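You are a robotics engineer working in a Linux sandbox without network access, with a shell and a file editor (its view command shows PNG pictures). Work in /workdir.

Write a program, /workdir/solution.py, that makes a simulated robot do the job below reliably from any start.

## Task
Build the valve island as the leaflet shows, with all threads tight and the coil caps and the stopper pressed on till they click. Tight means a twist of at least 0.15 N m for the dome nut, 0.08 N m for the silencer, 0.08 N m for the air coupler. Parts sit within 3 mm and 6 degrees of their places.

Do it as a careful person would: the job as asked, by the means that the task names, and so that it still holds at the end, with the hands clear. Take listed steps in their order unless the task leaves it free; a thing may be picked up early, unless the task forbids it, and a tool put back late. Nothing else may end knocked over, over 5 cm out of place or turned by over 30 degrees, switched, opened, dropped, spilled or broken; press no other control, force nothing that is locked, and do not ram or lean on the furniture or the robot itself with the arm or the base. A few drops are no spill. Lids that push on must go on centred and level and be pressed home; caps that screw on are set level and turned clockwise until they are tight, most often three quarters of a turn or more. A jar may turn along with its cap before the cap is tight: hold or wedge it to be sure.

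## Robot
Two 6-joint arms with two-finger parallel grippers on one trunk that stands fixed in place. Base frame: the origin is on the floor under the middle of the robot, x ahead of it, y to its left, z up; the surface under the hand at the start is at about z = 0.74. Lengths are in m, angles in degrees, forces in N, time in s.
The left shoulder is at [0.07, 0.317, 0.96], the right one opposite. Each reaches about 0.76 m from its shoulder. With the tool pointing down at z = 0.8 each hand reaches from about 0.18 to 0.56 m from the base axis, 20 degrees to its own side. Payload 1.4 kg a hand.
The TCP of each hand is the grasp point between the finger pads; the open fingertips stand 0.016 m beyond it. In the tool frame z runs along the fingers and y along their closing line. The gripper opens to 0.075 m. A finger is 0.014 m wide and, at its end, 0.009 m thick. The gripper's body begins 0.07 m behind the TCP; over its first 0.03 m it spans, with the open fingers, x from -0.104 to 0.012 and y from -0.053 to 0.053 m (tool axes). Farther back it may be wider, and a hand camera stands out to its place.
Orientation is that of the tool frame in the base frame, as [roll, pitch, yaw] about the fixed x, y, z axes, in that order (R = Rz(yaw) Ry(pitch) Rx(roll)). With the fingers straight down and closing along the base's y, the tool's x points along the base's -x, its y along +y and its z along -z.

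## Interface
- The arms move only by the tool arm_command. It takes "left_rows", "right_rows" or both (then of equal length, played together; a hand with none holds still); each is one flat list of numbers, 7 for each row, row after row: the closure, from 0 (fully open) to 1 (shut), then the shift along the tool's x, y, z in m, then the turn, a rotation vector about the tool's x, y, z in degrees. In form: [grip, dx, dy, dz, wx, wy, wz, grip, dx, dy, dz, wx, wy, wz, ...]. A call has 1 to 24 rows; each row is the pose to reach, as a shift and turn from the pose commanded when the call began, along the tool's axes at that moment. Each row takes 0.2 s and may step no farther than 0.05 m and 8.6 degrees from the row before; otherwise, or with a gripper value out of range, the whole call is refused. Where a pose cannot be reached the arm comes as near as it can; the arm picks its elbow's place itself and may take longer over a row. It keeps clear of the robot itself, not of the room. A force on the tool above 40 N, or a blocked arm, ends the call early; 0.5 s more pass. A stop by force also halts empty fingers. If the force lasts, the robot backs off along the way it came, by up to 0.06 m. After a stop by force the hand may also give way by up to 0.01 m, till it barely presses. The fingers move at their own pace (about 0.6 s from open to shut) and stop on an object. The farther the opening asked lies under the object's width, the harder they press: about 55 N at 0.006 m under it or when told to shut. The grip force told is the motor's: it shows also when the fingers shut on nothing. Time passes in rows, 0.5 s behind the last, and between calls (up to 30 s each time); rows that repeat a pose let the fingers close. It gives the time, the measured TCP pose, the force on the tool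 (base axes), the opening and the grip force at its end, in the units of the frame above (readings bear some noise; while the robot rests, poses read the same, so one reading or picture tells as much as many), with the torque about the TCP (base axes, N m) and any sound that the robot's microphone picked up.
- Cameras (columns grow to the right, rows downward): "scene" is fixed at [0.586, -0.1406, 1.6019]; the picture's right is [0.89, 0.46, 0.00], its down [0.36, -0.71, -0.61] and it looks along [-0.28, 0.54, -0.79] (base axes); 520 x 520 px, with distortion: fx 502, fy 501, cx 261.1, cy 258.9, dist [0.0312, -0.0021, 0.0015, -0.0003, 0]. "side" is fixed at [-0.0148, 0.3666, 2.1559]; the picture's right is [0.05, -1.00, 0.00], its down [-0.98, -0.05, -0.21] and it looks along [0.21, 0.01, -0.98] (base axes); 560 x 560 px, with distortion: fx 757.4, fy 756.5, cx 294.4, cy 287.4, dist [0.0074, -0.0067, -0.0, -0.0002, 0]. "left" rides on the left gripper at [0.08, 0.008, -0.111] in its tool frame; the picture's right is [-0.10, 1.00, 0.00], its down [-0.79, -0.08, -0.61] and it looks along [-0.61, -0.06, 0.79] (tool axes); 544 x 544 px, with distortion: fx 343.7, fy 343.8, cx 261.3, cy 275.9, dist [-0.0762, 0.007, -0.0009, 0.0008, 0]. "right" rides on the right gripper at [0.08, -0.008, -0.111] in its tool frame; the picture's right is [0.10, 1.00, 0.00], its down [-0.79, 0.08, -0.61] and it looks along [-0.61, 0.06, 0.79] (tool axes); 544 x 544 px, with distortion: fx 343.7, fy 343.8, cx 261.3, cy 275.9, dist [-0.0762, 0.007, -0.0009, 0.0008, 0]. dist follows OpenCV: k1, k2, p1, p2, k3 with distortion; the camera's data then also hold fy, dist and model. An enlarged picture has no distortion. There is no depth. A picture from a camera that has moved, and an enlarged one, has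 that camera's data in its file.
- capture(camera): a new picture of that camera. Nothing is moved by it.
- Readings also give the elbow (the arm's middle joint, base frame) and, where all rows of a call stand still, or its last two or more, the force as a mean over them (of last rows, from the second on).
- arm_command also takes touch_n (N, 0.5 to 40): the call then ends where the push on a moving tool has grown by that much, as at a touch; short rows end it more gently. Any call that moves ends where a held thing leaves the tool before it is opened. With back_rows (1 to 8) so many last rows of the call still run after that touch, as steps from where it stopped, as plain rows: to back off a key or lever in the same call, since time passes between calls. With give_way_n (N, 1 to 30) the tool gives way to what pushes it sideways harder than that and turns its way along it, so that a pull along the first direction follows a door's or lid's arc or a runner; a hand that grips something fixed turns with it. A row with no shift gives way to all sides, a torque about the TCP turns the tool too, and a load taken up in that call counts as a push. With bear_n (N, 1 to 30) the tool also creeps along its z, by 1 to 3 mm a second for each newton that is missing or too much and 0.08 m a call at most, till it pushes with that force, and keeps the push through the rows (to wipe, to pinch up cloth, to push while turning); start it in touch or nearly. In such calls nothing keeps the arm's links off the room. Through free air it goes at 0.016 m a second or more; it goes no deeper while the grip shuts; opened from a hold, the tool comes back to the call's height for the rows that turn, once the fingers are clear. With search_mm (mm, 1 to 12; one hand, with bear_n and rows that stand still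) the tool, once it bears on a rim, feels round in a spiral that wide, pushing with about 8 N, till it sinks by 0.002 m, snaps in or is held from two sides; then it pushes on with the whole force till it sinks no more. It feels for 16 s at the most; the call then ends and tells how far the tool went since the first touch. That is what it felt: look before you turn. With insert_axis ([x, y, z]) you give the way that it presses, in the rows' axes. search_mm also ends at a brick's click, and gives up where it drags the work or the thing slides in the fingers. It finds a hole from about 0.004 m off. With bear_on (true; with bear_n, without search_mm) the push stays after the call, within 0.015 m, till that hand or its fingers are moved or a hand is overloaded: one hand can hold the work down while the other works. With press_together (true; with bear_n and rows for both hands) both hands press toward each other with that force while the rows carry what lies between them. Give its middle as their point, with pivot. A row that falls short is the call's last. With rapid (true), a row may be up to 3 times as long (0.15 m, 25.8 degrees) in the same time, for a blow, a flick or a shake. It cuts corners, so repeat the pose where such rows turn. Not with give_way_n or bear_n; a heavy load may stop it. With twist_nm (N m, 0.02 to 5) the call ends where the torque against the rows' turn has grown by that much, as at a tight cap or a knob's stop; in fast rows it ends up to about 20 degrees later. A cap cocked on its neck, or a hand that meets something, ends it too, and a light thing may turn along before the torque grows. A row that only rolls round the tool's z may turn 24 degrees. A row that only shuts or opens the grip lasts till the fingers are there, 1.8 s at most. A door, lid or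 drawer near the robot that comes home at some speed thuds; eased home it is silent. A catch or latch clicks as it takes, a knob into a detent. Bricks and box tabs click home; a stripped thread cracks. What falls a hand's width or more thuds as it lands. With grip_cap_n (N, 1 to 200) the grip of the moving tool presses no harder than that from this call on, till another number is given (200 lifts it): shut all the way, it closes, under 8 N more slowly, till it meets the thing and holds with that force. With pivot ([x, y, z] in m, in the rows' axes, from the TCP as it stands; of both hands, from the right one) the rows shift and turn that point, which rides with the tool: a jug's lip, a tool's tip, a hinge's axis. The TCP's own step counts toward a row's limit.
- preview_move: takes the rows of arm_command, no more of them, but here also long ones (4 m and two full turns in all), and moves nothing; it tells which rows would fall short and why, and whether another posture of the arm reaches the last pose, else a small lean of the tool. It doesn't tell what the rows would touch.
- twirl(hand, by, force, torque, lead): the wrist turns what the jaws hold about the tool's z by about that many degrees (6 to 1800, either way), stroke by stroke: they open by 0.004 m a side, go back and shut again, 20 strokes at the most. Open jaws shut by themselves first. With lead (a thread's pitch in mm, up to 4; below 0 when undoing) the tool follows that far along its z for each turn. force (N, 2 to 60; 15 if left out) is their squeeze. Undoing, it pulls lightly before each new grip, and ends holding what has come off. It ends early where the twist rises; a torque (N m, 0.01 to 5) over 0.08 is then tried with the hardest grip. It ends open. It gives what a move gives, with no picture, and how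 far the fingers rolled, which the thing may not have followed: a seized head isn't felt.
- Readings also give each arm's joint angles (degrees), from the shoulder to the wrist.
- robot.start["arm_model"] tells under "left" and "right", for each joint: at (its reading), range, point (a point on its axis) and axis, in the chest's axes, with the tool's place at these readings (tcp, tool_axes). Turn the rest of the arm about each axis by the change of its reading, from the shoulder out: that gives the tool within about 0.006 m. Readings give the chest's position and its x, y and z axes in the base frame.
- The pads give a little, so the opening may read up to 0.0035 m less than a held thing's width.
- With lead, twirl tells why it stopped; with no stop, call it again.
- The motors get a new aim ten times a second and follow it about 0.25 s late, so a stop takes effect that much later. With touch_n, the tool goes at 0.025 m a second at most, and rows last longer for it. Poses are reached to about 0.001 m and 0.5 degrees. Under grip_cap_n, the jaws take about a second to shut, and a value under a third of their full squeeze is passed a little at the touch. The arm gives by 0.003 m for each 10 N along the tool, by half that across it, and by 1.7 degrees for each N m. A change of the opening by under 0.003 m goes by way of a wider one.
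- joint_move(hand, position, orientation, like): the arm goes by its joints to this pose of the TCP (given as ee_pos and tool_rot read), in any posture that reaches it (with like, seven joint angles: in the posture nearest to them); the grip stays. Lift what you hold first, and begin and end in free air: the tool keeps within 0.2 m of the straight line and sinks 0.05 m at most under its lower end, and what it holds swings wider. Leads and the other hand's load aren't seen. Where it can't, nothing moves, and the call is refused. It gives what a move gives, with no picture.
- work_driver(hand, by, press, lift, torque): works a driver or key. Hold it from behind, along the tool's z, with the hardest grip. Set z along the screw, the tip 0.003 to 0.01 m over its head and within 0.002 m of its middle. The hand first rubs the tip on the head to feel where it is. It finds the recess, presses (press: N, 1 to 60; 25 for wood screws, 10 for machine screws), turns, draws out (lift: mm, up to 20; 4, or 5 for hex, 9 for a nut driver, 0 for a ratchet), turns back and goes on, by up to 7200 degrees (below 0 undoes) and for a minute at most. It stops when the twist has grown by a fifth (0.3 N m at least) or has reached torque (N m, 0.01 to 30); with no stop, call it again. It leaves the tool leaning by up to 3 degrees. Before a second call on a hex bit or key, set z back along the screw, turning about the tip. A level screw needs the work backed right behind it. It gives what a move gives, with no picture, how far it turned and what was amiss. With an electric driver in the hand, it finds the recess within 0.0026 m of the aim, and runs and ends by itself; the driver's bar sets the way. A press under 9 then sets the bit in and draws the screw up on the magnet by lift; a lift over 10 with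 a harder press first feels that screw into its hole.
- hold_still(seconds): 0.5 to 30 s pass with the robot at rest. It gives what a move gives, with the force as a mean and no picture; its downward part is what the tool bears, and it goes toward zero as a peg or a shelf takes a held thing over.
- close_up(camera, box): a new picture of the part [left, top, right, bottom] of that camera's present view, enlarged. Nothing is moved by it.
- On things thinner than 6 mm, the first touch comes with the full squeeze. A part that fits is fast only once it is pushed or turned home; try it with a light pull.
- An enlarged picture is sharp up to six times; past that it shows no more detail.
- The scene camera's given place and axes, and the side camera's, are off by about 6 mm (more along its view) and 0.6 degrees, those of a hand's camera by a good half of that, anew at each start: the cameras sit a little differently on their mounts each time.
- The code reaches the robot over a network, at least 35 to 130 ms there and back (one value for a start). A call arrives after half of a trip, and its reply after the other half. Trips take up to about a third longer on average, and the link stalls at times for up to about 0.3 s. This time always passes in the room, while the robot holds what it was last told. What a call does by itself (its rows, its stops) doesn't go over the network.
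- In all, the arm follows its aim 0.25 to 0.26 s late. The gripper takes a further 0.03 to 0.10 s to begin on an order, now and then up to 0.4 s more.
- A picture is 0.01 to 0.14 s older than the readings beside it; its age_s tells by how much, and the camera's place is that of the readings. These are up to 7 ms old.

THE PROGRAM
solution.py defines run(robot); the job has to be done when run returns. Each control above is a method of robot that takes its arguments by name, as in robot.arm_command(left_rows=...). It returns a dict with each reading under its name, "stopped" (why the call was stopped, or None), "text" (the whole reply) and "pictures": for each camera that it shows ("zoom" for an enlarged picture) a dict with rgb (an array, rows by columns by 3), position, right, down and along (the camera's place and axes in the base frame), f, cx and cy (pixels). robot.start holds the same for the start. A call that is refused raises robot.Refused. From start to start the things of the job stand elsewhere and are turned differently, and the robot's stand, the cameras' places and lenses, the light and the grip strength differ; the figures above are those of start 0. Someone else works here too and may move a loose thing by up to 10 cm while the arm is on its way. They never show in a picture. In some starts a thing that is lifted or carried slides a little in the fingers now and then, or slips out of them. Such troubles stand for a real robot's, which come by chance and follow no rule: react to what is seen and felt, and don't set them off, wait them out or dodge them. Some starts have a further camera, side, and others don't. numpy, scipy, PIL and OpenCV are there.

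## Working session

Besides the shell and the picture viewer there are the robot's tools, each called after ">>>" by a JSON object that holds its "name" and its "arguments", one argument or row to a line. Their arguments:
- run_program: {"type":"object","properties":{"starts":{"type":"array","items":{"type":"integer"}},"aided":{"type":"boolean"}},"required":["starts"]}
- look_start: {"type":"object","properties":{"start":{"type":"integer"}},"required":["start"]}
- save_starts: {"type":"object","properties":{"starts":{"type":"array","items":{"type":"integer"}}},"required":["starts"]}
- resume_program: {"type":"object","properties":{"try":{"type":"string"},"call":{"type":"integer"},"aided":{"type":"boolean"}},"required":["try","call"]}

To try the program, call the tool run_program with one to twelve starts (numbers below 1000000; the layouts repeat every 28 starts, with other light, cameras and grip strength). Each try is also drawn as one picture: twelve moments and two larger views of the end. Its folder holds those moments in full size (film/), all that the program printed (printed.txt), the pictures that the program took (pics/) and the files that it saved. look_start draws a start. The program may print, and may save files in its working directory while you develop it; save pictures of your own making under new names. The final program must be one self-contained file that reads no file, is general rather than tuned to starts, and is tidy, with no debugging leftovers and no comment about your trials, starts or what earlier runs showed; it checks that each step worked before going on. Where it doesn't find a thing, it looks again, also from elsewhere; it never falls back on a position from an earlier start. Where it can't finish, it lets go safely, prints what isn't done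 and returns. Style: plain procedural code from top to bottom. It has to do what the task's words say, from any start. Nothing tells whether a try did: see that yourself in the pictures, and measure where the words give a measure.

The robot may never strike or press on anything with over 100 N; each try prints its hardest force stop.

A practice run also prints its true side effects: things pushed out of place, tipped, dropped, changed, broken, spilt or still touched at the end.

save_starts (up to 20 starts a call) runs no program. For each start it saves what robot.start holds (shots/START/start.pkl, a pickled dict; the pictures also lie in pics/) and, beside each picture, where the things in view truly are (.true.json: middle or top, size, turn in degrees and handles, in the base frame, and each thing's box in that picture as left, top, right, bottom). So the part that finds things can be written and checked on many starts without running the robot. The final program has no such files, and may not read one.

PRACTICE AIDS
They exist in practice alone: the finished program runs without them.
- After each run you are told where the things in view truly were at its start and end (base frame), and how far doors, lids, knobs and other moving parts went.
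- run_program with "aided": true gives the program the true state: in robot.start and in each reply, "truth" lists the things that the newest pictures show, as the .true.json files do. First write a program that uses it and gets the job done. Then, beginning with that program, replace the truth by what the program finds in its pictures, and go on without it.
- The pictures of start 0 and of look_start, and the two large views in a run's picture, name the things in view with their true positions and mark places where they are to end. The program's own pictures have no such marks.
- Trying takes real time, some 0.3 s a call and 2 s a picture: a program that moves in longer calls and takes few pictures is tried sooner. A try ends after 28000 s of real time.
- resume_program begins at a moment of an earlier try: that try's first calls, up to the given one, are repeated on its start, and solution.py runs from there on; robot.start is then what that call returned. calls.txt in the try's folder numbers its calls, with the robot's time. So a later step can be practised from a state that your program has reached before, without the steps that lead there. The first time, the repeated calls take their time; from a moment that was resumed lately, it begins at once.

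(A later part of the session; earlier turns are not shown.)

```bash
cd /workdir; cat src/l_mounting.py; cat dev/full.py dev/rig.py
```

```text
# ---------------------------------------------------------------- fitting parts on the manifold

PRESSED = ("cap", "stopper")


def over_seat(cell, seat, height):
    """The tool's pose that holds the part at a height over a pose on the manifold."""
    return moved(manifold_pose(cell) @ seat, UP * height) @ inverse(held_pose(cell))


def seat_error(cell, seat, x=None):
    """How the followed part lies off a pose on the manifold, along and about the manifold's axes."""
    return unshift(pose(p=-seat[:3, 3]) @ inverse(manifold_pose(cell, x)) @ part_pose(cell, x) @ inverse(pose(seat[:3, :3])))


def look_at_seat(cell, thing, whole=False):
    """Measures the manifold and the held part in one picture, after a wider one if asked."""
    if whole:
        thing.pose = part_pose(cell)
        find_work(cell, shoot(cell, cell.holder))
    view = view_part(cell, cell.holder, thing, max(0.045 - MODELS[thing.kind].radius, 0.012))
    if not measure_manifold(cell, view) and not whole:
        find_work(cell, shoot(cell, cell.holder))
    find_in_hand(cell, view, thing)


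def enter(cell, plan, seat):
    """Lowers the held part onto its pins or stud, or into its hole; where it lands beside them, it hops and tries again."""
    hand, thing, goal, entry = plan.hand, plan.thing, plan.seat, seat.entry
    arrive(cell, hand, over_seat(cell, goal, entry), 22 * MM, without=[thing])
    loosen_grip(cell, 0.3 * MM)
    look_at_seat(cell, thing, True)
    for attempt in range(10):
        if pose_costs(cell, hand, over_seat(cell, goal, seat.rest)[None], cell.arms[hand].width, obstacles(cell, [thing])) == np.inf:
            raise RuntimeError(f"the {thing.kind} has slid too far in the fingers")
        if attempt or norm(seat_error(cell, goal)[:2]) > 6 * MM or norm(seat_error(cell, goal)[3:]) > 4 * DEG:
            arrive(cell, hand, over_seat(cell, goal, entry), 8 * MM, without=[thing])
        else:
            close_in(cell, hand, over_seat(cell, goal, entry), 9 * MM)
        look_at_seat(cell, thing)
        close_in(cell, hand, over_seat(cell, goal, entry), -6 * MM - seat.rest / 3, False)
        loosen_manifold(cell, 0.7 * MM)
        loosen_grip(cell, 0.3 * MM)
        look_at_seat(cell, thing)
        height = seat_error(cell, goal)[2]
        if thing.kind in THREADED and not seat.rest < height < entry and (height < entry or cell.arms[hand].force[2] > 2):
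            learn(cell, lambda x: seat_error(cell, goal, x)[2:3] - np.clip(height, seat.rest, entry), np.eye(1) / (0.4 * MM) ** 2)
        error = seat_error(cell, goal)
        sunk = error[2] < max(entry - 3 * MM, (entry + seat.rest) / 2) + 1.5 * MM * (thing.kind == "nut")
        if sunk and norm(error[:2]) < (1.7 * MM if thing.kind == "nut" else 2.5 * MM):
            learn(cell, lambda x: seat_error(cell, goal, x)[:2], np.eye(2) / (0.4 * MM) ** 2)
            thing.seat, thing.fast = moved(goal, UP * seat.rest), False
            return
        glide(cell, hand, [moved(tool_pose(cell, hand), UP * (entry + 10 * MM - error[2]))], last=0.01)
        loosen_manifold(cell, 0.7 * MM)
    raise RuntimeError(f"the {thing.kind} does not go onto its seat")


def clicked(cell):
    """Whether a catch was heard to take, and not to give again."""
    return max(cell.sounds.rfind("snap"), cell.sounds.rfind("click")) > cell.sounds.rfind("pop")


def press_home(cell, hand, goal, forces):
    """Presses down at a pose ever harder till a click is heard, and eases off."""
    for force in forces:
        if not clicked(cell):
            bear_down(cell, hand, goal, force)
    bear_down(cell, hand, tool_pose(cell, hand), 0)


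def push_top(cell, thing):
    """Presses on a part that stands on its seat with the shut fingertips; gives the hand that did it."""
    top = MODELS[thing.kind].corners[:, 2].max() / MM
    stroke = plan_stroke(cell, thing, [site((0, 0, top), 0, 0, top)], STROKE_STEP, None)
    hover_seated(cell, stroke.hand, thing, stroke.grip, stroke.site)
    work_fingers(cell, stroke.hand, 0, 30)
    reach_grip(cell, stroke.hand, moved(thing.pose @ stroke.grip, 4 * MM * UP), stroke.site)
    press_home(cell, stroke.hand, thing.pose @ stroke.grip, (7, 12, 18, 25))
    glide(cell, stroke.hand, [backed_off(thing.pose @ stroke.grip, 25 * MM)], last=0.015)
    work_fingers(cell, stroke.hand, 30 * MM)
    return stroke.hand


def check_seat(cell, hand, thing, seat):
    """Looks, from elsewhere too, whether a part that was let go sits on its seat; one that does not is loose again."""
    loosen_manifold(cell, 1.5 * MM)
    goal, thing.seat = pose(thing.seat[:3, :3], seat.pose[:3, 3]), None
    doubt = np.array([0.7 * MM, 0.7 * MM, 1.5 * MM, 2 * DEG, 2 * DEG, (8 if thing.kind in THREADED else 2) * DEG])
    for attempt in range(3):
        thing.pose = manifold_pose(cell) @ goal
        view = shoot(cell, hand) if hand and not attempt else look_at(cell, middle_of(thing), (0.16, 0.22))
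        if view is None:
            continue
        find_work(cell, view)
        for scale in (1, 3):
            set_part(cell, manifold_pose(cell) @ goal, scale * doubt)
            if measure_part(cell, view_part(cell, view.hand, thing, 0.012), thing):
                centred = learn(cell, lambda x: seat_error(cell, goal, x)[:2], np.eye(2) / (0.6 * MM) ** 2, limit=16) < 16
                error = seat_error(cell, goal)
                if centred and error[2] < 2.2 * MM and norm(error[3:5]) < 5 * DEG:
                    thing.seat = goal
                    return remodel(cell)
                cell.handled = None
                break
    thing.fast = False
    raise RuntimeError(f"the {thing.kind} does not sit right")


# ---------------------------------------------------------------- screwing
#
# A part is run down its thread in long strokes, till the twist rises. Then it is gripped anew,
# by its flats where they can be had, and turned on slowly till the twist is well over the one asked.

STROKE_STEP = 10 * DEG
PITCH = 1 * MM
TIGHT = {"nut": 0.15, "silencer": 0.08, "coupler": 0.08}
TURNING_SITES = {"nut": [site((0, 0, 5.5), 90, 10, 3.5, 55)],
                 "silencer": [site((0, 0, 28), 90, 14, 21, 55), site((0, 0, 11), 90, 17, 9, 55)],
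                 "coupler": [site((0, 0, 34), 90, 21.8, 26, 55)]}
FLATS = (10 * MM, 17 * MM)


def stroke_costs(cell, hand, thing, start, width):
    """The cost of each pose of a clockwise turn about a part from a tool pose, with shut and with open fingers."""
    poses = np.array([spun(start, -k * STROKE_STEP, thing.pose[:3, 3]) for k in range(36)])
    columns = obstacles(cell, [thing])
    return [pose_costs(cell, hand, poses, width + margin, columns) for margin in (4 * MM, 10 * MM)]


def longest_stroke(shut, wide, most):
    """The merit and the angle of the best stroke from the first of some poses."""
    ahead = np.arange(1, int(most / STROKE_STEP + 1.5))
    merits = ahead * STROKE_STEP * max(1, 2 / most) - np.cumsum(np.where(shut[ahead] < 2.5, 0.1 * shut[ahead] ** 2, np.inf)) - 0.4 * wide[ahead]
    return merits.max(), ahead[merits.argmax()] * STROKE_STEP * np.isfinite(merits.max())


def plan_stroke(cell, thing, places, most, last_hand):
    """The best stroke at the first of some sites that allows one: the hand, its pose in the manifold's frame and the angle."""
    for place in places:
        best = Record(merit=-np.inf)
        for hand, tilt in itertools.product(working_hands(cell), np.array([0, 15, 28, -12]) * DEG):
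            start = thing.pose @ grasp_at(place, 1, tilt)
            shut, wide = stroke_costs(cell, hand, thing, start, place.width)
            for k in range(0, 36, 6 if place.width in FLATS else 1):
                merit, angle = longest_stroke(np.roll(shut, -k), np.roll(wide, -k), most)
                merit -= 0.6 * wide[k] + 2 * abs(tilt) + 0.5 * (hand != last_hand)
                if merit > best.merit:
                    grip = inverse(thing.pose) @ spun(start, -k * STROKE_STEP, thing.pose[:3, 3])
                    best = Record(merit=merit, hand=hand, site=place, grip=grip, angle=angle)
        if best.merit > -np.inf:
            return best
    raise RuntimeError(f"no hand has room to turn the {thing.kind}")


def hover_seated(cell, hand, thing, grip, place):
    """Brings the open fingers over a part that is on the manifold; grip is the tool's pose in the part's frame."""
    for attempt in range(3):
        goal = thing.pose @ grip
        arrive(cell, hand, goal, depth_of(thing, goal) + 8 * MM, best_opening(cell, thing, goal, place.width))
        view = shoot(cell, hand, middle_of(thing), 0.055)
        if not measure_manifold(cell, view):
            find_work(cell, shoot(cell, hand))
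        set_part(cell, thing.pose, np.array([0.3 * MM, 0.3 * MM, 0.5 * MM, 0.5 * DEG, 0.5 * DEG, 8 * DEG]))
        if place.width in FLATS and measure_part(cell, view, thing):
            thing.seat = spun(thing.seat, seat_error(cell, thing.seat)[5])
        refresh(cell)
        gap = unshift(inverse(goal) @ thing.pose @ grip)
        if norm(gap[:3]) < 7 * MM and norm(gap[3:]) < 12 * DEG:
            break


def grip_seated(cell, hand, thing, grip, place):
    hover_seated(cell, hand, thing, grip, place)
    reach_grip(cell, hand, thing.pose @ grip, place)
    shut_on(cell, hand, thing, place)
    set_part(cell, thing.pose, np.full(6, 0.5 * MM))
    reframe_part(cell, hand)


def turn_held(cell, hand, thing, angle, pace, twist):
    """Turns the held part clockwise about its own axis, bearing lightly on it; tells whether the twist rose that much."""
    n, start = int(angle / pace) + 1, tool_pose(cell, hand)
    poses = np.array([spun(start, -angle * k / n, part_pose(cell)[:3, 3]) for k in range(n + 1)])
    lean = np.clip(np.diff(joints_for(cell, hand, poses), axis=0) / PRESLIDING, -1, 1)
    postures = list(joints_for(cell, hand, poses[1:], lean))
    risen = drive(cell, hand, [row(q, push=np.r_[-2 * UP, 0, 0, 0]) for q in postures + postures[-1:]], False, twist_nm=float(twist))
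    turned = (0.5 - unshift(tool_pose(cell, hand) @ inverse(start))[5]) % (2 * np.pi) - 0.5
    thing.seat = moved(spun(thing.seat, seat_error(cell, thing.seat)[5]), -UP * PITCH * turned / (2 * np.pi))
    return risen


def start_thread(cell, hand, thing):
    """Gives the part its first turn, and feels by a light pull whether its thread has caught."""
    angle = longest_stroke(*stroke_costs(cell, hand, thing, tool_pose(cell, hand), cell.arms[hand].width), 150 * DEG)[1]
    height = tool_pose(cell, hand)[2, 3]
    turn_held(cell, hand, thing, max(angle, 30 * DEG), 7 * DEG, 0.2)
    if cell.arms[hand].force[2] > -2.5:
        bear_down(cell, hand, moved(tool_pose(cell, hand), 3 * MM * UP), -3)
    if tool_pose(cell, hand)[2, 3] > height + 5 * MM:
        thing.seat = None
        raise RuntimeError(f"the thread of the {thing.kind} has not caught")
    let_go(cell, hand, thing)


def screw_in(cell, hand, thing, seat):
    """Turns a part in its thread, stroke by stroke, till it is tight; gives the hand that did it."""
    snug, tight, pulls, sites = False, False, 0, TURNING_SITES[thing.kind]
    for attempt in range(50):
        loosen_manifold(cell, 2 * MM)
        refresh(cell)
        left = (thing.seat - seat.pose)[2, 3] / PITCH * 2 * np.pi
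        stroke = plan_stroke(cell, thing, sites[::-1] if snug else sites, (40 if snug else 240) * DEG, hand)
        hand = stroke.hand
        grip_seated(cell, hand, thing, stroke.grip, stroke.site)
        if snug:
            tight = turn_held(cell, hand, thing, stroke.angle, 2.5 * DEG, TIGHT[thing.kind] * max(1.45 - 0.12 * pulls, 1.1))
            tight &= left < 300 * DEG or pulls > 1
            snug, pulls = False, pulls + 1
        else:
            snug = turn_held(cell, hand, thing, stroke.angle, 7 * DEG, 0.15 if left - stroke.angle > 300 * DEG else 0.065)
            snug |= left - stroke.angle < -300 * DEG
        thing.seat[2, 3] = max(thing.seat[2, 3], seat.pose[2, 3] - PITCH)
        let_go(cell, hand, thing)
        if tight:
            return hand
    raise RuntimeError(f"the {thing.kind} does not come tight")
from rig import *
run=guarded(prog.run)
# development wrapper: logs calls, keeps pictures with their cameras, saves checkpoints
import os;os.environ['OMP_NUM_THREADS']=os.environ['OPENBLAS_NUM_THREADS']='1'
import sys,time,pickle,json,traceback,copy
sys.path.insert(0,'/workdir/dev')
import numpy as np,cv2,types
cv2.setNumThreads(1)
import build
prog=types.ModuleType('prog');sys.modules['prog']=prog;SRC=build.source();open('prog_used.py','w').write(SRC);exec(compile(SRC,os.path.abspath('prog_used.py'),'exec'),prog.__dict__)
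from prog import *
np.set_printoptions(precision=2,suppress=True,linewidth=200)
LOG=open('log.txt','w');T0=time.time()
G=types.SimpleNamespace(calls=0,clock=0,truth=None,n=0,last=None)
def log(*a):
    print('[%d %.0f/%.0f/%.0f]'%(G.calls,G.clock,time.time()-T0,time.process_time()),*a,file=LOG);LOG.flush()
class Proxy:
    def __init__(s,r):s.r=r;s.start=r.start;s.Refused=r.Refused;G.truth=r.start.get('truth');s.f=open('texts.txt','w')
    def __getattr__(s,n):
        f=getattr(s.r,n)
        def call(**k):
            try:r=f(**k)
            finally:G.calls+=1
            G.clock=r.get('clock',G.clock);G.truth=r.get('truth') or G.truth;G.last=r
            print(G.calls,n,{a:(len(b)//7 if 'rows' in a and isinstance(b,list) else b) for a,b in k.items()},'\n',r['text'] if n not in('capture','close_up') else '',file=s.f);s.f.flush()
            if r.get('stopped'):log('  STOP',n,r['stopped'])
            if 'heard:' in r['text']:log('  HEARD',r['text'].partition('heard:')[2].partition('\n')[0])
            return r
        return call
def keep(name,obj):pickle.dump(obj,open(name+'.pkl','wb'))
def snap(cell):
    c=copy.copy(cell);c.robot=None;return c
def pack(v):
    u=copy.copy(v);u.rgb=cv2.imencode('.jpg',v.rgb,[1,97,cv2.IMWRITE_JPEG_SAMPLING_FACTOR,cv2.IMWRITE_JPEG_SAMPLING_FACTOR_444])[1];u.hidden=cv2.imencode('.png',v.hidden)[1];return u
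def light(cell):
    c=snap(cell);c.work=None;c.lenses={k:Record(**{**vars(l),'rgb':np.zeros((len(l.rgb),1,3),np.uint8),'hidden':np.zeros((len(l.rgb),1),np.uint8)}) for k,l in c.lenses.items()};return c
def hook(name):
    def deco(w):
        f=getattr(prog,name);g=lambda *a,**k:w(f,*a,**k);setattr(prog,name,g);globals()[name]=g;return g
    return deco
DRIVES=open('drives.pkl','wb');os.makedirs('m',exist_ok=True)
NAME={id(m):k for k,m in MODELS.items()}
@hook('fit_edges')
def _(f,*a,**k):
    r=f(*a,**k)
    if r is not None and (getattr(G,'fit',None) is None or r.quality>G.fit.quality):G.fit=r
    return r
@hook('learn_fit')
def _(f,*a,**k):
    G.strain=f(*a,**k);return G.strain
@hook('measure')
def _(f,cell,view,shape,place,*a,**k):
    G.n+=1;G.fit=None;G.strain=-1;name='work' if shape is cell.work else NAME.get(id(shape),'fingers');before=inverse(camera_pose(cell,view.hand))@place(cell.x)
    keep('m/%03d'%G.n,dict(cell=light(cell),view=pack(view),name=name,others=a[0] if a else k.get('others',()),call=G.calls))
    r=f(cell,view,shape,place,*a,**k);after=inverse(camera_pose(cell,view.hand))@place(cell.x);d=unshift(inverse(before)@after)
    im=view.rgb[:,:,::-1].copy();im[view.hidden>0]=im[view.hidden>0]*.8+[40,0,0]
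    if G.fit is not None:
        for p in project(view,apply(G.fit.pose,G.fit.edges.points)):cv2.circle(im,tuple(int(round(x*16)) for x in p),12,(0,0,255) if r is None else (255,0,255),-1,cv2.LINE_AA,4)
    cv2.imwrite('m/%03d_%s.jpg'%(G.n,name),im)
    log('  measure',G.n,name,'OK' if r else 'FAIL','q %.2f sup %d strain %.1f'%((G.fit.quality,G.fit.support,G.strain) if G.fit else (0,0,0)),'moved',d[:3]/MM,d[3:]/DEG)
    return r
@hook('drive')
def _(f,cell,hand,rows,*a,**k):
    arm=cell.arms[hand];b=dict(hand=hand,q0=arm.q,aim0=arm.aim,lag0=arm.lag.copy(),lean0=arm.lean,t0=cell.clock,rows=[(r.q,r.push) for r in rows],opt=k,load=len(arm.load))
    r=f(cell,hand,rows,*a,**k);pickle.dump(dict(b,q1=arm.q,aim1=arm.aim,lag1=arm.lag.copy(),t1=cell.clock,extra=cell.extra,F=arm.force),DRIVES);DRIVES.flush();e=(forward(hand,arm.q)-forward(hand,rows[-1].q))[:3,3]
    log('  drive',hand,len(rows),k or '','err',e/MM,'dq',(arm.q-rows[-1].q)/DEG,'F',arm.force,'Mz %.2f'%arm.moment[2],'w %.1f'%(arm.width/MM),'z %.1f'%((tool_pose(cell,hand)[2,3]-TABLE)/MM),'T' if cell.extra>SETTLING_TIME else '');return r
def guarded(f):
    def run(robot):
        try:f(Proxy(robot))
        except Exception:log(traceback.format_exc());print(traceback.format_exc()[-600:])
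        log('end')
    return run
def checkpoint(name,cell,**k):
    keep('ck_'+name,dict(cell=snap(cell),calls=G.calls,**k));log('CHECKPOINT',name,G.calls)
def restore(robot,path):
    d=pickle.load(open('/workdir/runs/'+path+'.pkl','rb'));d['cell'].robot=robot;d['cell'].clock=robot.start['clock']-time.process_time();G.calls=d['calls'];return Record(**d)
def brief(cell,plan):
    e=seat_error(cell,plan.seat);arm=cell.arms[plan.hand]
    return 'off %s %s F %s M %s w %.1f'%(e[:3]/MM,e[3:]/DEG,arm.force,arm.moment,arm.width/MM)
def pl(p):return 'plan %s %s cost %.1f w %.0f tilt %.0f %s'%(p.thing.kind,p.hand,p.cost,p.grasp.site.width/MM,np.arccos(-(p.start@p.grasp.tool)[2,2])/DEG,'relay askew %.0f'%(norm(unshift(inverse(p.grasp.tool)@p.grasp.squared)[3:])/DEG) if p.seat is None else '') if p else 'no plan'

START=int(os.getcwd().split('start')[-1]) if 'start' in os.getcwd() else 0
def where(t):return '%s %s up %s'%(t.kind,np.round(t.pose[:3,3]/MM-[0,0,740]),t.pose[2,:3])
@hook('plan_move')
def _(f,cell,*a,**k):
    p=f(cell,*a,**k);log(pl(p),where(p.thing) if p else '');return p
@hook('work_on')
def _(f,cell,seat):
    log('WORK',seat.kind,seat.pose[:2,3]/MM);G.seat=seat
    try:return f(cell,seat)
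    except Exception as e:
        log('MISHAP',repr(e),'in',[x.name for x in traceback.extract_tb(e.__traceback__) if x.name not in('_','<lambda>')][1:]);keep('mishap%d'%G.calls,light(cell));raise
@hook('enter')
def _(f,cell,plan,*a):
    G.plan=plan;G.looks=0;r=f(cell,plan,*a);log('ENTERED',plan.thing.kind,'tries',G.looks//2,brief(cell,plan));return r
@hook('look_at_seat')
def _(f,cell,*a,**k):
    r=f(cell,*a,**k);G.looks+=1;log('  seat',brief(cell,G.plan));return r
@hook('check_seat')
def _(f,cell,hand,thing,*a):
    seat=pose(thing.seat[:3,:3],a[0].pose[:3,3])
    try:return f(cell,hand,thing,*a)
    finally:e=seat_error(cell,seat);log('CHECK',thing.kind,e[:3]/MM,e[3:]/DEG,'manifold',cell.x[MANIFOLD]/[MM,MM,DEG])
@hook('shut_on')
def _(f,cell,hand,thing,place,*a):
    o=cell.arms[hand].width;d=(inverse(tool_pose(cell,hand))@thing.pose)
    try:return f(cell,hand,thing,place,*a)
    finally:log('  shut',thing.kind,'from %.1f to %.1f (%.1f)'%(o/MM,cell.arms[hand].width/MM,place.width/MM),'site in tool',apply(d,place.point)/MM)
@hook('take_stock')
def _(f,cell,view,*a):
    old=list(cell.things);G.stock=getattr(G,'stock',0)+1;keep('stock%02d'%G.stock,dict(cell=light(cell),view=pack(view)));r=f(cell,view,*a)
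    gone=[t for t in old if all(t is not u for u in cell.things)];new=[t for t in cell.things if all(t is not u for u in old)]
    log('STOCK',G.stock,view.hand,'gone',[where(t) for t in gone],'new',[where(t) for t in new] if len(new)<9 else len(new),'missing',{k:n-sum(t.kind==k for t in cell.things) for k,n in WANTED.items() if n!=sum(t.kind==k for t in cell.things)});return r
@hook('plan_stroke')
def _(f,cell,*a):
    r=f(cell,*a);log(' stroke',r.hand,'angle %.0f tilt %.0f w %.0f'%(r.angle/DEG,np.arccos(-r.grip[2,2])/DEG,r.site.width/MM),'manifold',cell.x[MANIFOLD]/[MM,MM,DEG]);return r
@hook('turn_held')
def _(f,cell,hand,thing,*a,**k):
    T=tool_pose(cell,hand);r=f(cell,hand,thing,*a,**k);d=unshift(tool_pose(cell,hand)@inverse(T))[5];d=d if d<.5 else d-2*np.pi;thing.total=getattr(thing,'total',0)-d
    e=seat_error(cell,thing.seat);log(' turned %.0f total %.0f'%(-d/DEG,thing.total/DEG),'twist %.2f'%a[-1],r,'off',e[:3]/MM,e[3:5]/DEG,'F',cell.arms[hand].force,'M',cell.arms[hand].moment,'w %.1f'%(cell.arms[hand].width/MM));return r
@hook('start_thread')
def _(f,cell,hand,thing):
    G.pull=tool_pose(cell,hand)[2,3];return f(cell,hand,thing)
@hook('let_go')
def _(f,cell,hand,thing):
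    if getattr(G,'pull',None):log(' PULL rose %.1f'%((tool_pose(cell,hand)[2,3]-G.pull)/MM),'F',cell.arms[hand].force);G.pull=None
    return f(cell,hand,thing)
@hook('plan_release')
def _(f,cell,hand,*a):
    r=f(cell,hand,*a)
    if cell.holder:log('release cost %.1f'%r.cost,*(() if r.cost==np.inf else (np.round(r.pose[:2,3]/MM),'lean %.0f up %.1f'%(np.arccos(min(r.pose[2,2],1))/DEG,r.rest[2,2]))))
    return r
@hook('recover')
def _(f,cell):
    log('RECOVER')
    try:return f(cell)
    except Exception as e:log('MISHAP',repr(e),'in',[x.name for x in traceback.extract_tb(e.__traceback__) if x.name not in('_','<lambda>')][1:]);raise
@hook('finish_seat')
def _(f,cell,seat):
    keep('ck%02d'%[s is seat for s in itertools.chain(*STEPS)].index(True),dict(cell=light(cell),calls=G.calls));r=f(cell,seat);log('DONE',seat.kind);return r
@hook('take_inventory')
def _(f,cell):
    f(cell);log('OPENED')
def resume(robot,run,n):
    d=pickle.load(open('/workdir/runs/%s/ck%02d.pkl'%(run,n),'rb'));cell=d['cell'];cell.robot=robot;cell.clock=robot.start['clock']-time.process_time();G.calls=d['calls'];remodel(cell);return cell
```

```bash
cd /workdir; cat src/h_looking.py; cat dev/util.py dev/ed.py dev/cl.py dev/sm.py
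```

```text
# ---------------------------------------------------------------- taking pictures

SCENE_ZOOM = 3
FINE = 5 / MM


def hide_robot(cell, view, own=None):
    """Masks the platform and the arms in a view, and the gripper of the hand that took it."""
    for tile in PLATFORM_TILES:
        if apply(inverse(view.pose), tile.corners)[:, 2].min() > 0.01:
            paint(view.hidden, view, tile, np.eye(4), 1)
    for hand, arm in cell.arms.items():
        if hand == own:
            mask = paint(np.zeros_like(view.hidden), view, model(gripper(arm.width)), tool_pose(cell, hand), 1)
            view.hidden |= cv2.dilate(mask, np.ones((3, 3), np.uint8), iterations=int(view.f[0] / 170))
            continue
        centres, radii = arm_balls(hand, arm.q)
        seen = apply(inverse(view.pose), centres)
        for point, pixel, radius in zip(seen, project(view, seen), radii):
            if point[2] > 0.3 * norm(point):
                cv2.circle(view.hidden, tuple(int(n) for n in pixel), int(radius * view.f[0] / point[2]), 1, -1)


def allow_for_exposure(view, things):
    """Scales a view's table colour to the brightness of the table and the plate in it."""
    small = cut_out(view, np.zeros(2), np.array(view.hidden.shape, float), 0.2)
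    known, shade = paint_things(small, things), shades(small.rgb, view.table)
    plate = known == STUFFS["alu"]
    grey = (small.hidden == 0) & (abs(shade[..., 1:]) < 0.7).all(-1) & ((known == 0) | plate) & (shade[..., 0] > -0.7)
    if grey.sum() > 500:
        view.table = view.table * np.exp(np.percentile((shade[..., 0] - 0.25 * plate)[grey], 65))


def bench_colour(cell, view):
    """The table's colour in a view, from the places round the manifold, or None."""
    places = table_places(cell.bench, (-0.4, 0.4), (-0.09, 0.25), 0.01)
    return table_colour(view, places[gap_to(obstacles(cell, cell.things[1:]), places) > 0.02])


def shoot(cell, hand, middle=None, radius=0.0):
    """A picture from a hand's camera: its whole view, or an enlarged one of a ball."""
    arm, lens = cell.arms[hand], cell.lenses[hand]
    if middle is None:
        view = view_of(cell.robot.capture(camera=hand)["pictures"][hand])
    else:
        size = len(lens.rgb)
        seen = apply(inverse(camera_pose(cell, hand)), middle)
        half = np.clip(radius * lens.f[0] * norm(seen) / max(seen[2], 0.02) ** 2, size / 12, size / 2)
        centre = np.clip(project(lens, seen), half, size - half)
        view = view_of(cell.robot.close_up(camera=hand, box=[*map(float, centre - half), *map(float, centre + half)])["pictures"]["zoom"])
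    view.pose, view.hand = camera_pose(cell, hand), hand
    hide_robot(cell, view, hand)
    colour = bench_colour(cell, view) if middle is None else None
    lens.tables += [] if colour is None else [colour]
    colours = np.array(lens.tables or cell.lenses["scene"].tables)
    view.table = np.median(colours / colours.mean(1)[:, None], 0) * np.median(colours.mean(1))
    if colour is not None:
        view.table *= np.clip(colour.mean() / view.table.mean(), 0.7, 1.4)
    else:
        allow_for_exposure(view, cell.things)
    return view


def piece_together(lens, tiles):
    """Joins enlarged pictures; each has its own exposure, and is matched to the others where they overlap."""
    size = (SCENE_ZOOM * len(lens.rgb),) * 2
    f, c = lens.f[[0, 0]] * SCENE_ZOOM, lens.c * SCENE_ZOOM
    rgb, filled = np.zeros((*size, 3), np.float16), np.zeros(size, bool)
    gain = 1.0
    for tile in sorted(tiles, key=lambda tile: norm(tile.c - len(tile.rgb) / 2)):
        warp = np.c_[np.diag(f / tile.f), c - f / tile.f * tile.c]
        colours = cv2.warpAffine(tile.rgb, warp, size)
        inside = cv2.warpAffine(np.pad(np.ones(np.array(tile.hidden.shape) - 4, np.uint8), 2), warp, size, flags=cv2.INTER_NEAREST) > 0
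        shared = inside & filled & (colours[..., 1] > 40) & (colours[..., 1] < 225)
        if shared.sum() > 200:
            gain = np.median(rgb[shared, 1].astype(np.float32) / colours[shared, 1])
        rgb[inside & ~filled] = colours[inside & ~filled] * gain
        filled |= inside
    return Record(pose=lens.pose, rgb=np.minimum(rgb + 0.5, 255).astype(np.uint8), hidden=(~filled).astype(np.uint8),
                  f=f, c=c, dist=np.zeros(5), hand=None)


def scene_view(cell, places):
    """One large picture from the scene camera, pieced together from enlarged ones that show the places."""
    lens = cell.lenses["scene"]
    size = len(lens.rgb)
    side = size / SCENE_ZOOM + 5
    pixels = pixels_of(lens, places)
    pixels = pixels[in_sight(lens, pixels)]
    steps = lambda span: np.linspace(span.min(), max(span.max() - side, span.min()), int(np.ptp(span) / (side - 5)) + 1)
    tiles = []
    for top in steps(pixels[:, 1]):
        span = pixels[(pixels[:, 1] >= top) & (pixels[:, 1] <= top + side), 0]
        for left in steps(span) if len(span) else ():
            corner = np.minimum([left, top], size - side)
            reply = cell.robot.close_up(camera="scene", box=[*map(float, corner), *map(float, corner + side)])
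            tiles.append(view_of(reply["pictures"]["zoom"]))
    view = piece_together(lens, tiles)
    hide_robot(cell, view)
    view.table = bench_colour(cell, view)
    lens.tables.append(view.table)
    return view


def table_places(T, xs, ys, step=0.02):
    """A grid of points on the table, in the frame T."""
    grid = np.stack(np.meshgrid(np.arange(xs[0], xs[1] + MM, step), np.arange(ys[0], ys[1] + MM, step), [0]), -1)
    return apply(T, grid.reshape(-1, 3))


# ---------------------------------------------------------------- measuring

def likely_poses(shape, T, doubt):
    """Poses strewn along those main axes of a pose's doubt that are too wide for one fit to edges."""
    size = np.repeat([1, min(shape.radius, 0.05)], 3)
    spreads, axes = np.linalg.eigh(doubt * np.outer(size, size))
    return [T @ shift(k * np.sqrt(spread) * axis / size) for spread, axis in zip(spreads, axes.T)
            if spread > (1.5 * MM) ** 2 for k in (-1.6, -0.8, 0.8, 1.6)]


def colour_guess(view, shape, T, others, shifts, turns):
    """The pose near T whose colours fit best; shifts and turns (about the base axes) tell how far off T may be."""
    reach = 3 * shifts + 1.5 * turns.max() * min(shape.radius, 0.05)
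    patch = evidence_near(view, shape, apply(T, shape.middle), reach, others)
    step = max(3 * MM / shape.radius, 2 * DEG)
    n = int(2.5 * turns[2] / step) if shape.symmetry != ROUND else 0
    starts = [spun(T, k * step, apply(T, shape.middle)) for k in range(-n, n + 1)]
    return match(patch, shape, starts, reach, [min(shifts, 0.01), *np.minimum(turns, [0.15, 0.15, step])], 40)[1]


def measure(cell, view, shape, place, others=(), least=0.4, count=None):
    """Finds a model in a hand's picture near the pose place(x), and corrects the filter by it.

    Gives the edge fit, or None where its quality is under least. With count, only so many solids are sought.
    """
    def seen(x):
        return inverse(camera_pose(cell, view.hand, x)) @ place(x)

    def fit_from(start, error):
        scale = 6 / (error * per_metre)
        start = to_camera @ start
        if scale < 0.8 and not count:
            small = cut_out(view, np.zeros(2), np.array(view.hidden.shape, float), scale)
            start = getattr(fit_edges(small, start, shape.solids, bodies, prior, expected, 6), "pose", start)
        return fit_edges(view, start, shape.solids, bodies, prior, expected, np.clip(error * per_metre, 2, 7), count)

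    view.pose = camera_pose(cell, view.hand)
    to_camera = inverse(view.pose)
    T, expected, doubt = place(cell.x), seen(cell.x), doubt_of(cell, seen)
    prior, per_metre = np.linalg.inv(doubt), view.f[0] / max(norm(apply(expected, shape.middle)), 0.14)
    bodies = [(to_camera @ t.pose, MODELS[t.kind].solids) for t in others if in_front(view, t)]
    shifts = np.sqrt(np.diag(doubt)[:3].max())
    turns = np.sqrt(np.diag(T[:3, :3] @ doubt[3:, 3:] @ T[:3, :3].T))
    error = shifts + 0.5 * turns.max() * min(shape.radius, 0.05)
    fits = [fit_from(T, min(error, 2 * MM + 0.01 * shape.radius))]
    if count and error > 1.5 * MM:
        fits += [fit_from(moved(T, view.pose[:3, :2] @ step * 1.3 * shifts), error) for step in itertools.product(range(-2, 3), repeat=2)]
    elif error > 2.5 * MM:
        fits.append(fit_from(colour_guess(view, shape, T, others, shifts, turns), 0.6 * MM + 0.015 * shape.radius))
        if max(fit.quality if fit else 0 for fit in fits) < least + 0.2:
            fits += [fit_from(start, 1.5 * MM) for start in likely_poses(shape, T, doubt)]
    fit = max(filter(None, fits), key=lambda fit: fit.quality, default=None)
    if fit is None or fit.quality < least or learn_fit(cell, seen, fit, 45) > 45:
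        return None
    view.pose = camera_pose(cell, view.hand)
    refresh(cell)
    return fit


def in_front(view, thing):
    """Whether a thing may show in a view."""
    seen, radius = apply(inverse(view.pose), middle_of(thing)), MODELS[thing.kind].radius
    border = 1.5 * radius * view.f[0] / max(seen[2], 0.01)
    pixel = project(view, seen)
    return thing.kind != "leaflet" and seen[2] > -radius and (pixel > -border).all() and (pixel < len(view.rgb) + border).all()


def refresh(cell):
    """Puts the manifold, and all that is mounted on it, where the filter has it."""
    for thing in cell.things:
        if thing.seat is not None:
            thing.pose = manifold_pose(cell) @ thing.seat


def remodel(cell):
    """Joins the manifold and the parts that sit square on it into one model."""
    cell.work = model([placed(solid, t.seat) for t in cell.things if t.seat is not None and t.kind not in THREADED
                       for solid in MODELS[t.kind].solids], sign=["blue"])
    refresh(cell)


def measure_manifold(cell, view):
    """Finds the manifold, with all that sits square on it, in a hand's picture."""
    others = [t for t in cell.things if t.seat is None or t.kind in THREADED]
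    return measure(cell, view, cell.work, lambda x: manifold_pose(cell, x), others, 0.5)


def find_work(cell, view):
    """Measures the manifold, allowing for ever larger shifts if it isn't where it was."""
    for doubt in (0, 3 * MM, 12 * MM):
        loosen_manifold(cell, doubt)
        if measure_manifold(cell, view):
            return
    raise RuntimeError("the manifold is not where it was")


def measure_fingers(cell, hand):
    """Shows the filter where the fingertips stand in the hand's picture."""
    width = cell.arms[hand].width
    view = shoot(cell, hand, apply(tool_pose(cell, hand), np.array([0, 0, 8 * MM])), width / 2 + 0.018)
    view.hidden[:] = 0
    return measure(cell, view, model(gripper(width)), lambda x: tool_pose(cell, hand, x), count=2)
import sys,pickle,json,time,glob,os;sys.path.insert(0,'/workdir/dev')
import build;build.build()
from prog import *
import prog
from sheet import sheet
np.set_printoptions(precision=2,suppress=True,linewidth=170)
KIND={'valve manifold':'manifold','valve gasket':'gasket','air valve':'valve','solenoid coil':'coil','clamp bar':'bar','coil cap':'cap','dome nut':'nut','silencer':'silencer','air coupler':'coupler'}
def tthing(t):
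    k=KIND[t['name']];m=MODELS[k];R=turn(2,t['yaw']*DEG);p=np.array(t['centre'])-R@m.middle;p[2]=t['foot_top_z'][0];return Record(kind=k,pose=pose(R,p),tilt=t['tilt'],centre=np.array(t['centre']),seat=None)
def truth(k):
    out={}
    for f in glob.glob(f'/workdir/shots/{k%28}/pics/*.true.json'):
        for t in json.load(open(f))['things']:
            if t['name'] in KIND:out[tuple(t['centre'])]=tthing(t)
    return sorted(out.values(),key=lambda t:t.kind!='manifold')
def overlay(v,things,k=1,text=True):
    im=cv2.resize(v.rgb[:,:,::-1],None,fx=k,fy=k,interpolation=cv2.INTER_CUBIC);u=Record(**vars(v));u.f=v.f*k;u.c=(v.c+.5)*k-.5
    for t in things:
        c=paint(np.zeros(im.shape[:2],np.uint8),u,MODELS[t.kind],t.pose);e=(cv2.dilate(c,np.ones((2,2)))!=cv2.erode(c,np.ones((2,2))));im[e]=(255,0,255)
        if text and e.any():
            p=pixels_of(u,middle_of(t));r=getattr(t,'rating',None);cv2.putText(im,t.kind+('' if r is None else ' %d/%d'%(r.fit*100,r.spill*100)),(int(p[0])+8,int(p[1])-8),0,.5,(0,255,255),1,cv2.LINE_AA)
    return im
def show_edges(v,e,k=1):
    im=cv2.resize(v.rgb[:,:,::-1],None,fx=k,fy=k,interpolation=cv2.INTER_CUBIC)
    for p in e.pixels: cv2.circle(im,tuple(int(round(((x+.5)*k-.5)*16)) for x in p),10,(0,0,255),-1,cv2.LINE_AA,4)
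    return im
sys.modules['prog']=prog
def unpack(u):
    v=Record(**vars(u));v.rgb=cv2.imdecode(u.rgb,1);v.hidden=cv2.imdecode(u.hidden,0);return v
def mload(run,n):
    d=pickle.load(open(f'/workdir/runs/{run}/m/{n:03d}.pkl','rb'));d['view']=unpack(d['view']);return Record(**d)
def fit_image(v,fit,k=1):
    im=cv2.resize(v.rgb[:,:,::-1],None,fx=k,fy=k,interpolation=cv2.INTER_CUBIC)
    if fit is not None:
        for p in project(v,apply(fit.pose,fit.edges.points)):cv2.circle(im,tuple(int(round(((x+.5)*k-.5)*16)) for x in p),11,(255,0,255),-1,cv2.LINE_AA,4)
    return im
def pfile(f):
    p=json.load(open(f[:-3]+'json'));p['rgb']=cv2.imread(f)[:,:,::-1];return view_of(p)
def mosaic(run):
    lens=pfile(f'/workdir/runs/{run}/pics/000_scene.png');tiles=[]
    for f in sorted(glob.glob(f'/workdir/runs/{run}/pics/*.png'),key=lambda f:int(f.split('/')[-1].split('_')[0])):
        if '/000_' in f:continue
        t=pfile(f)
        if norm(t.pose[:3,3]-lens.pose[:3,3])>.01:break
        tiles.append(t)
    v=piece_together(lens,tiles);cell=Record(arms={h:Record(q=FOLDED+[SIDE[h]*PARKED,0,0,0,0,0]) for h in SIDE});hide_robot(cell,v)
    v.table=table_colour(v, table_places(pose(p=on_level(lens, lens.c, TABLE)[0]), (-0.22, 0.22), (-0.22, 0.22), 0.008));return v
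RUNS=sorted(os.path.basename(d) for d in glob.glob('/workdir/runs/01[01]_*'))
def drives(run):
    f=open(f'/workdir/runs/{run}/drives.pkl','rb');out=[]
    while 1:
        try:out.append(Record(**pickle.load(f)))
        except EOFError:return out
import re
def replies(run):
    out={}
    for blk in re.split(r'\n(?=\d+ \w+ \{)','\n'+open(f'/workdir/runs/{run}/texts.txt').read()):
        m=re.match(r'(\d+) (\w+)',blk)
        if m and m.group(2)=='arm_command':
            d={}
            for l in blk.split('\n')[1:]:
                if ': ' in l:
                    k,v=l.strip().split(': ',1)
                    try:d[k]=np.array(eval(v))
                    except Exception:d[k]=v
            out[int(m.group(1))]=d
    return out
import glob,re
def sub(old,new,count=1):
    hits=[f for f in sorted(glob.glob('/workdir/src/*.py')) if old in open(f).read()]
    assert len(hits)==1,(len(hits),old[:80])
    s=open(hits[0]).read();assert count==0 or s.count(old)==count,(s.count(old),old[:80]);open(hits[0],'w').write(s.replace(old,new))
def put(code,after=None):
    """replace a top-level function (or add it after another one)"""
    code=code.strip('\n')+'\n';name=re.match(r'def (\w+)',code).group(1)
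    for f in sorted(glob.glob('/workdir/src/*.py')):
        s=open(f).read();m=re.search(r'^def %s\(.*?(?=\n\n\n\S|\Z)'%(after or name),s,re.S|re.M)
        if m:
            old=m.group(0);tail='\n' if old.endswith('\n') else ''
            new=(old.rstrip('\n')+'\n\n\n' if after else '')+code.rstrip('\n')+tail
            open(f,'w').write(s[:m.start()]+new+s[m.end():]);return
    raise Exception('no '+name)
def drop(name):
    for f in sorted(glob.glob('/workdir/src/*.py')):
        s=open(f).read();m=re.search(r'\n\n^def %s\(.*?(?:\n(?=\n\n\S)|\Z)'%name,s,re.S|re.M)
        if m:open(f,'w').write(s[:m.start()]+s[m.end():]);return
    raise Exception('no '+name)
# cl.py RUN FROM TO [exclude regex]: log lines between two calls
import sys,re,glob
d=glob.glob('/workdir/runs/%s'%sys.argv[1].replace('_','_start'))[0];a,b=int(sys.argv[2]),int(sys.argv[3]);ex=sys.argv[4] if len(sys.argv)>4 else 'zzzz'
for l in open(d+'/log.txt'):
    m=re.match(r'\[(\d+) [^\]]*\] (.*)',l)
    if m and a<=int(m[1])<=b and not re.search(ex,m[2]):
        x=re.sub(r'(\.\d)\d(?=[ \]])',r'\1',m[2]);print(m[1],re.sub(r'\s+',' ',x).replace('[ ','[').replace(' ]',']').replace("{'free': False}",'').strip()[:150])
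# sm.py RUN [-v] : one compact account per start
import sys,glob,re
for d in sorted(glob.glob('/workdir/runs/%s*'%sys.argv[1])):
    try:L=open(d+'/log.txt').read().split('\n')
    except Exception:continue
    s='';seat='';ev=[];t0=0;t=0;strokes=0
    for l in L:
        m=re.match(r'\[(\d+) (\d+)/(\d+)/(\d+)\] (.*)',l)
        if not m:
            if l.strip():ev.append(l.strip()[:100])
            continue
        c,t,x=int(m[1]),int(m[2]),m[5].strip();last=m
        if x.startswith('WORK'):seat=x.split()[1]
        elif x.startswith('plan') and 'relay' in x:ev.append('r%.0f'%float(x.split()[4]))
        elif x.startswith('no plan'):pass
        elif x.startswith('MISHAP'):ev.append('!%d %s<%s>'%(c,re.sub(r'.*Error\(.|.\) in.*','',x)[:46],','.join(re.findall(r"'(\w+)'",x.split(' in [')[-1])[-3:-1])))
        elif x.startswith('HEARD') and 'snap' not in x:ev.append('%d%s'%(c,x[5:]))
        elif x.startswith('ENTERED') and int(x.split()[3])>1:ev.append('e'+x.split()[3])
        elif x.startswith('STOCK') and seat:ev.append('s')
        elif x.startswith('turned'):strokes+=1;tot=x.split()[3]
        elif x.startswith('DONE') or x.startswith('OPENED'):
            if strokes:ev.append('%dx%s'%(strokes,tot))
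            s+=' %s%s'%(seat[:3] or 'open%d'%t,'(%s)'%re.sub(r'( s){3,}',' s..',' '.join(ev)) if ev else '');ev=[];t0=t;strokes=0
    print(d.split('/')[-1],'t=%s/%s/%s'%(last[2],last[3],last[4]),s,('| '+seat+' '+re.sub(r'( s){3,}',' s..',' '.join(ev)))[:700] if ev else '')
```

```bash
cd /workdir; python dev/sm.py 029; grep -n "STOP" runs/029_start39/log.txt | head -20; grep -n "STOP" runs/029_start31/log.txt | head
```

```text
029_start31 t=892/1143/106  open88 gas gas(e6) gas(r11 !143 a pose was out of reach<arrive,travel> s) val(!183 the fingers missed the valve<fetch,take> s !206 a pose was out of reach<arrive,travel> s) val(r10 !260 a pose was out of reach<arrive,travel> !261 stopped in row 6 (right hand): the arm was blo<free_hands,glide> s !274 a pose was out of reach<arrive,travel> !275 a pose was out of reach<survey,park> s r6 !306 stopped in row 3 (right hand): the force on th<take,close_in> s) val(r7) | bar r17 !387 the fingers are held up on their way down<fetch,take> s r18 !404 the fingers are held up on their way down<fetch,take> s r18 !421 a pose was out of reach<reach_grip,close_in> s r19 !434 a pose was out of reach<arrive,travel> s r20 r20 !457 the fingers missed the bar<fetch,take> s r21 !475 the fingers are held up on their way down<fetch,take> s r23 !492 the fingers are held up on their way down<fetch,take> s r24 r26 !511 the fingers are held up on their way down<fetch,take> s r24 !530 the fingers are held up on their way down<fetch,take> s r26 r28 r31 r28 !556 the fingers are held up on their way down<fetch,take> s r26 !573 the fingers are held up on their way down<fetch,take>
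029_start35 t=2172/3876/164  open57 gas gas gas(r11 !97 the fingers are held up on their way down<fetch,take> s) val val(r6) val(r6) bar nut(15x2313) nut(r9 s !403 the fingers missed the nut<fetch,take> !405 stopped in row 2 (left hand): the force on the<free_hands,glide> s r11 s e2 !514 the fingers are held up on their way down<screw_in,grip_seated> s !567 the fingers are held up on their way down<screw_in,grip_seated> s 23x2124) coi coi coi(r5) cap cap cap sil(11x1072) sil(9x1075) cou(10x1072) sto 
029_start39 t=931/1738/100  open92 gas gas(e2) gas val val val(r6) bar nut(16x2432) | nut r9 !386 stopped in row 18 (right hand): the force on t<arrive,travel> s r10 r10 !401 stopped in row 8 (right hand): the force on th<arrive,travel> s r12 !414 stopped in row 24 (right hand): the arm was bl<arrive,travel> s r13 r14 s s r15 r16 !451 the fingers missed the nut<fetch,take> s r16 !470 the fingers are held up on their way down<fetch,take> s r17 s s r17 r16 !502 stopped in row 24 (right hand): the force on t<arrive,travel> !504 stopped in row 1 (right hand): the arm was blo<survey,park> s r18 s r12 !521 stopped in row 3 (right hand): the force on th<arrive,travel> s r19
029_start43 t=1985/3641/133  open80 gas(e2) gas gas val val val(r8) bar(r9) nut(e3 15x2315) nut(!498 the fingers are held up on their way down<screw_in,grip_seated> s 16x2095) coi(e4) coi coi(r5 e2) cap cap cap sil(!812 the fingers are held up on their way down<screw_in,grip_seated> s 11x1080) sil(9x1084) cou(11x1079) sto 
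029_start44 t=2197/3819/162  open68 gas gas gas(r10) val val(r4) val(r6 e3) bar(r11) nut(15x2311) nut(21x2122) coi(e2) coi(r4) coi(r6) cap cap cap sil(11x1077) sil(9x1075) cou(10x1078) sto(r12 s r42 s e2) 
029_start52 t=2004/3549/129  open78 gas(e2) gas gas val val(r8 r7) val(r6) bar(r10 e4) nut(15x2305) nut(19x2103) coi coi(e2) coi cap cap cap sil(e2 11x1074) sil(8x1075) cou(e7 10x1072) sto 
438:[374 677/1454/51]   STOP arm_command stopped in row 6 (right hand): the torque grew by the amount asked; the commanded pose is now the measured one
448:[381 690/1491/51]   STOP arm_command stopped in row 16 (right hand): the torque grew by the amount asked; the commanded pose is now the measured one
458:[386 699/1500/52]   STOP arm_command stopped in row 18 (right hand): the force on the tool passed its limit at 40 N (the readings are from after the stop); the commanded pose is now the measured one
469:[401 718/1519/55]   STOP arm_command stopped in row 8 (right hand): the force on the tool passed its limit at 40 N (the readings are from after the stop); the commanded pose is now the measured one
477:[414 738/1539/59]   STOP arm_command stopped in row 24 (right hand): the arm was blocked; the commanded pose is now the measured one
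537:[502 874/1683/90]   STOP arm_command stopped in row 24 (right hand): the force on the tool passed its limit at 40 N (the readings are from after the stop); the commanded pose is now the measured one
541:[504 876/1684/90]   STOP arm_command stopped in row 1 (right hand): the arm was blocked; the commanded pose is now the measured one
554:[521 901/1711/95]   STOP arm_command stopped in row 3 (right hand): the force on the tool passed its limit at 40 N (the readings are from after the stop); the commanded pose is now the measured one
46:[63 103/157/17]   STOP arm_command stopped in row 1 (right hand): the force on the tool passed its limit at 40 N (the readings are from after the stop); the commanded pose is now the measured one
287:[261 401/574/44]   STOP arm_command stopped in row 6 (right hand): the arm was blocked (hand on something outside); the commanded pose is now the measured one
322:[306 475/655/50]   STOP arm_command stopped in row 3 (right hand): the force on the tool passed its limit at 40 N (the readings are from after the stop); the commanded pose is now the measured one
```

```bash
cd /workdir; for c in 386 401 414 502 521; do awk -v c=$c '$1==c && $2=="arm_command"{p=1;print;next} /^[0-9]+ [a-z_]+ \{/{p=0} p' runs/029_start39/texts.txt | grep -v "^left\|chest" | cut -c1-420; done; ls runs/029_start39 runs/029_start39/film | head -60
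```

```text
386 arm_command {'right_rows': 22} 
 clock: 698.6
right_ee_pos: [0.7355, -0.3046, 0.8861]
right_tool_rot: [170.6, 51.9, -175.6]
right_ft_force: [-1.3, 0.3, 4.4]
right_moment: [-0.12, 0.09, -0.01]
right_gripper_width: 0.034
right_gripper_force: 0.1
right_joint angles: [-4.0, 71.1, 0.0, 27.4, 30.9, 74.0, -5.4]
right_elbow: [0.331, -0.3189, 1.0445]
right joints allow a turn about the tool's z of: [120.0, -110.0]
stops so far: 1, the hardest at 40 N
stopped in row 18 (right hand): the force on the tool passed its limit at 40 N (the readings are from after the stop); the commanded pose is now the measured one
401 arm_command {'right_rows': 19} 
 clock: 718.5
right_ee_pos: [0.6913, -0.2999, 0.7946]
right_tool_rot: [165.5, 36.9, 174.8]
right_ft_force: [4.4, -0.1, -1.6]
right_moment: [0.0, 0.04, -0.02]
right_gripper_width: 0.0341
right_gripper_force: 0.0
right_joint angles: [-3.7, 72.4, 0.0, 38.2, 32.1, 76.3, 1.2]
right_elbow: [0.3308, -0.314, 1.0363]
right joints allow a turn about the tool's z of: [110.0, -120.0]
stops so far: 2, the hardest at 40 N
stopped in row 8 (right hand): the force on the tool passed its limit at 40 N (the readings are from after the stop); the commanded pose is now the measured one
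414 arm_command {'right_rows': 24} 
 clock: 737.8
right_ee_pos: [0.7041, -0.4412, 0.887]
right_tool_rot: [167.5, 45.5, 129.6]
right_ft_force: [-6.1, 1.0, -1.7]
right_moment: [0.02, -0.03, 0.0]
right_gripper_width: 0.0327
right_gripper_force: 0.0
right_joint angles: [-10.0, 70.8, 0.0, 24.3, 40.5, 106.6, 28.3]
right_elbow: [0.3234, -0.3473, 1.0468]
right joints allow a turn about the tool's z of: [90.0, 0.0]
stops so far: 3, the hardest at 40 N
stopped in row 24 (right hand): the arm was blocked; the commanded pose is now the measured one
502 arm_command {'right_rows': 24} 
 clock: 874.1
right_ee_pos: [0.727, -0.3082, 0.8043]
right_tool_rot: [171.7, 49.0, 141.4]
right_ft_force: [-4.8, 0.2, 4.6]
right_moment: [0.05, 0.07, 0.04]
right_gripper_width: 0.0325
right_gripper_force: 0.0
right_joint angles: [3.3, 75.0, 0.0, 35.5, 24.3, 113.0, 28.5]
right_elbow: [0.3323, -0.282, 1.0316]
right joints allow a turn about the tool's z of: [90.0, -20.0]
stops so far: 4, the hardest at 40 N
stopped in row 24 (right hand): the force on the tool passed its limit at 40 N (the readings are from after the stop); the commanded pose is now the measured one
521 arm_command {'right_rows': 17} 
 clock: 900.8
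right_ee_pos: [0.7104, -0.3553, 0.7941]
right_tool_rot: [-150.6, -4.2, -71.5]
right_ft_force: [-2.2, 0.6, 2.8]
right_moment: [0.02, 0.15, -0.02]
right_gripper_width: 0.0222
right_gripper_force: 0.2
right_joint angles: [-3.1, 72.3, 0.0, 40.7, 38.1, 83.1, -110.9]
right_elbow: [0.3333, -0.3155, 1.0404]
right joints allow a turn about the tool's z of: [20.0, 0.0]
stops so far: 6, the hardest at 40 N
stopped in row 3 (right hand): the force on the tool passed its limit at 40 N (the readings are from after the stop); the commanded pose is now the measured one
runs/029_start39:
calls.txt
ck00.pkl
ck01.pkl
ck02.pkl
ck03.pkl
ck04.pkl
ck05.pkl
ck06.pkl
ck07.pkl
ck08.pkl
drives.pkl
film
film.png
log.txt
m
mishap386.pkl
mishap401.pkl
mishap414.pkl
mishap451.pkl
mishap470.pkl
mishap502.pkl
mishap521.pkl
pics
printed.txt
prog_used.py
solution.py
stock01.pkl
stock02.pkl
stock03.pkl
stock04.pkl
stock05.pkl
stock06.pkl
stock07.pkl
stock08.pkl
stock09.pkl
stock10.pkl
stock11.pkl
stock12.pkl
stock13.pkl
texts.txt

runs/029_start39/film:
00_0s.png
01_47s.png
02_73s.png
03_117s.png
04_150s.png
05_222s.png
06_286s.png
07_400s.png
08_501s.png
09_691s.png
10_807s.png
11_931s.png
```

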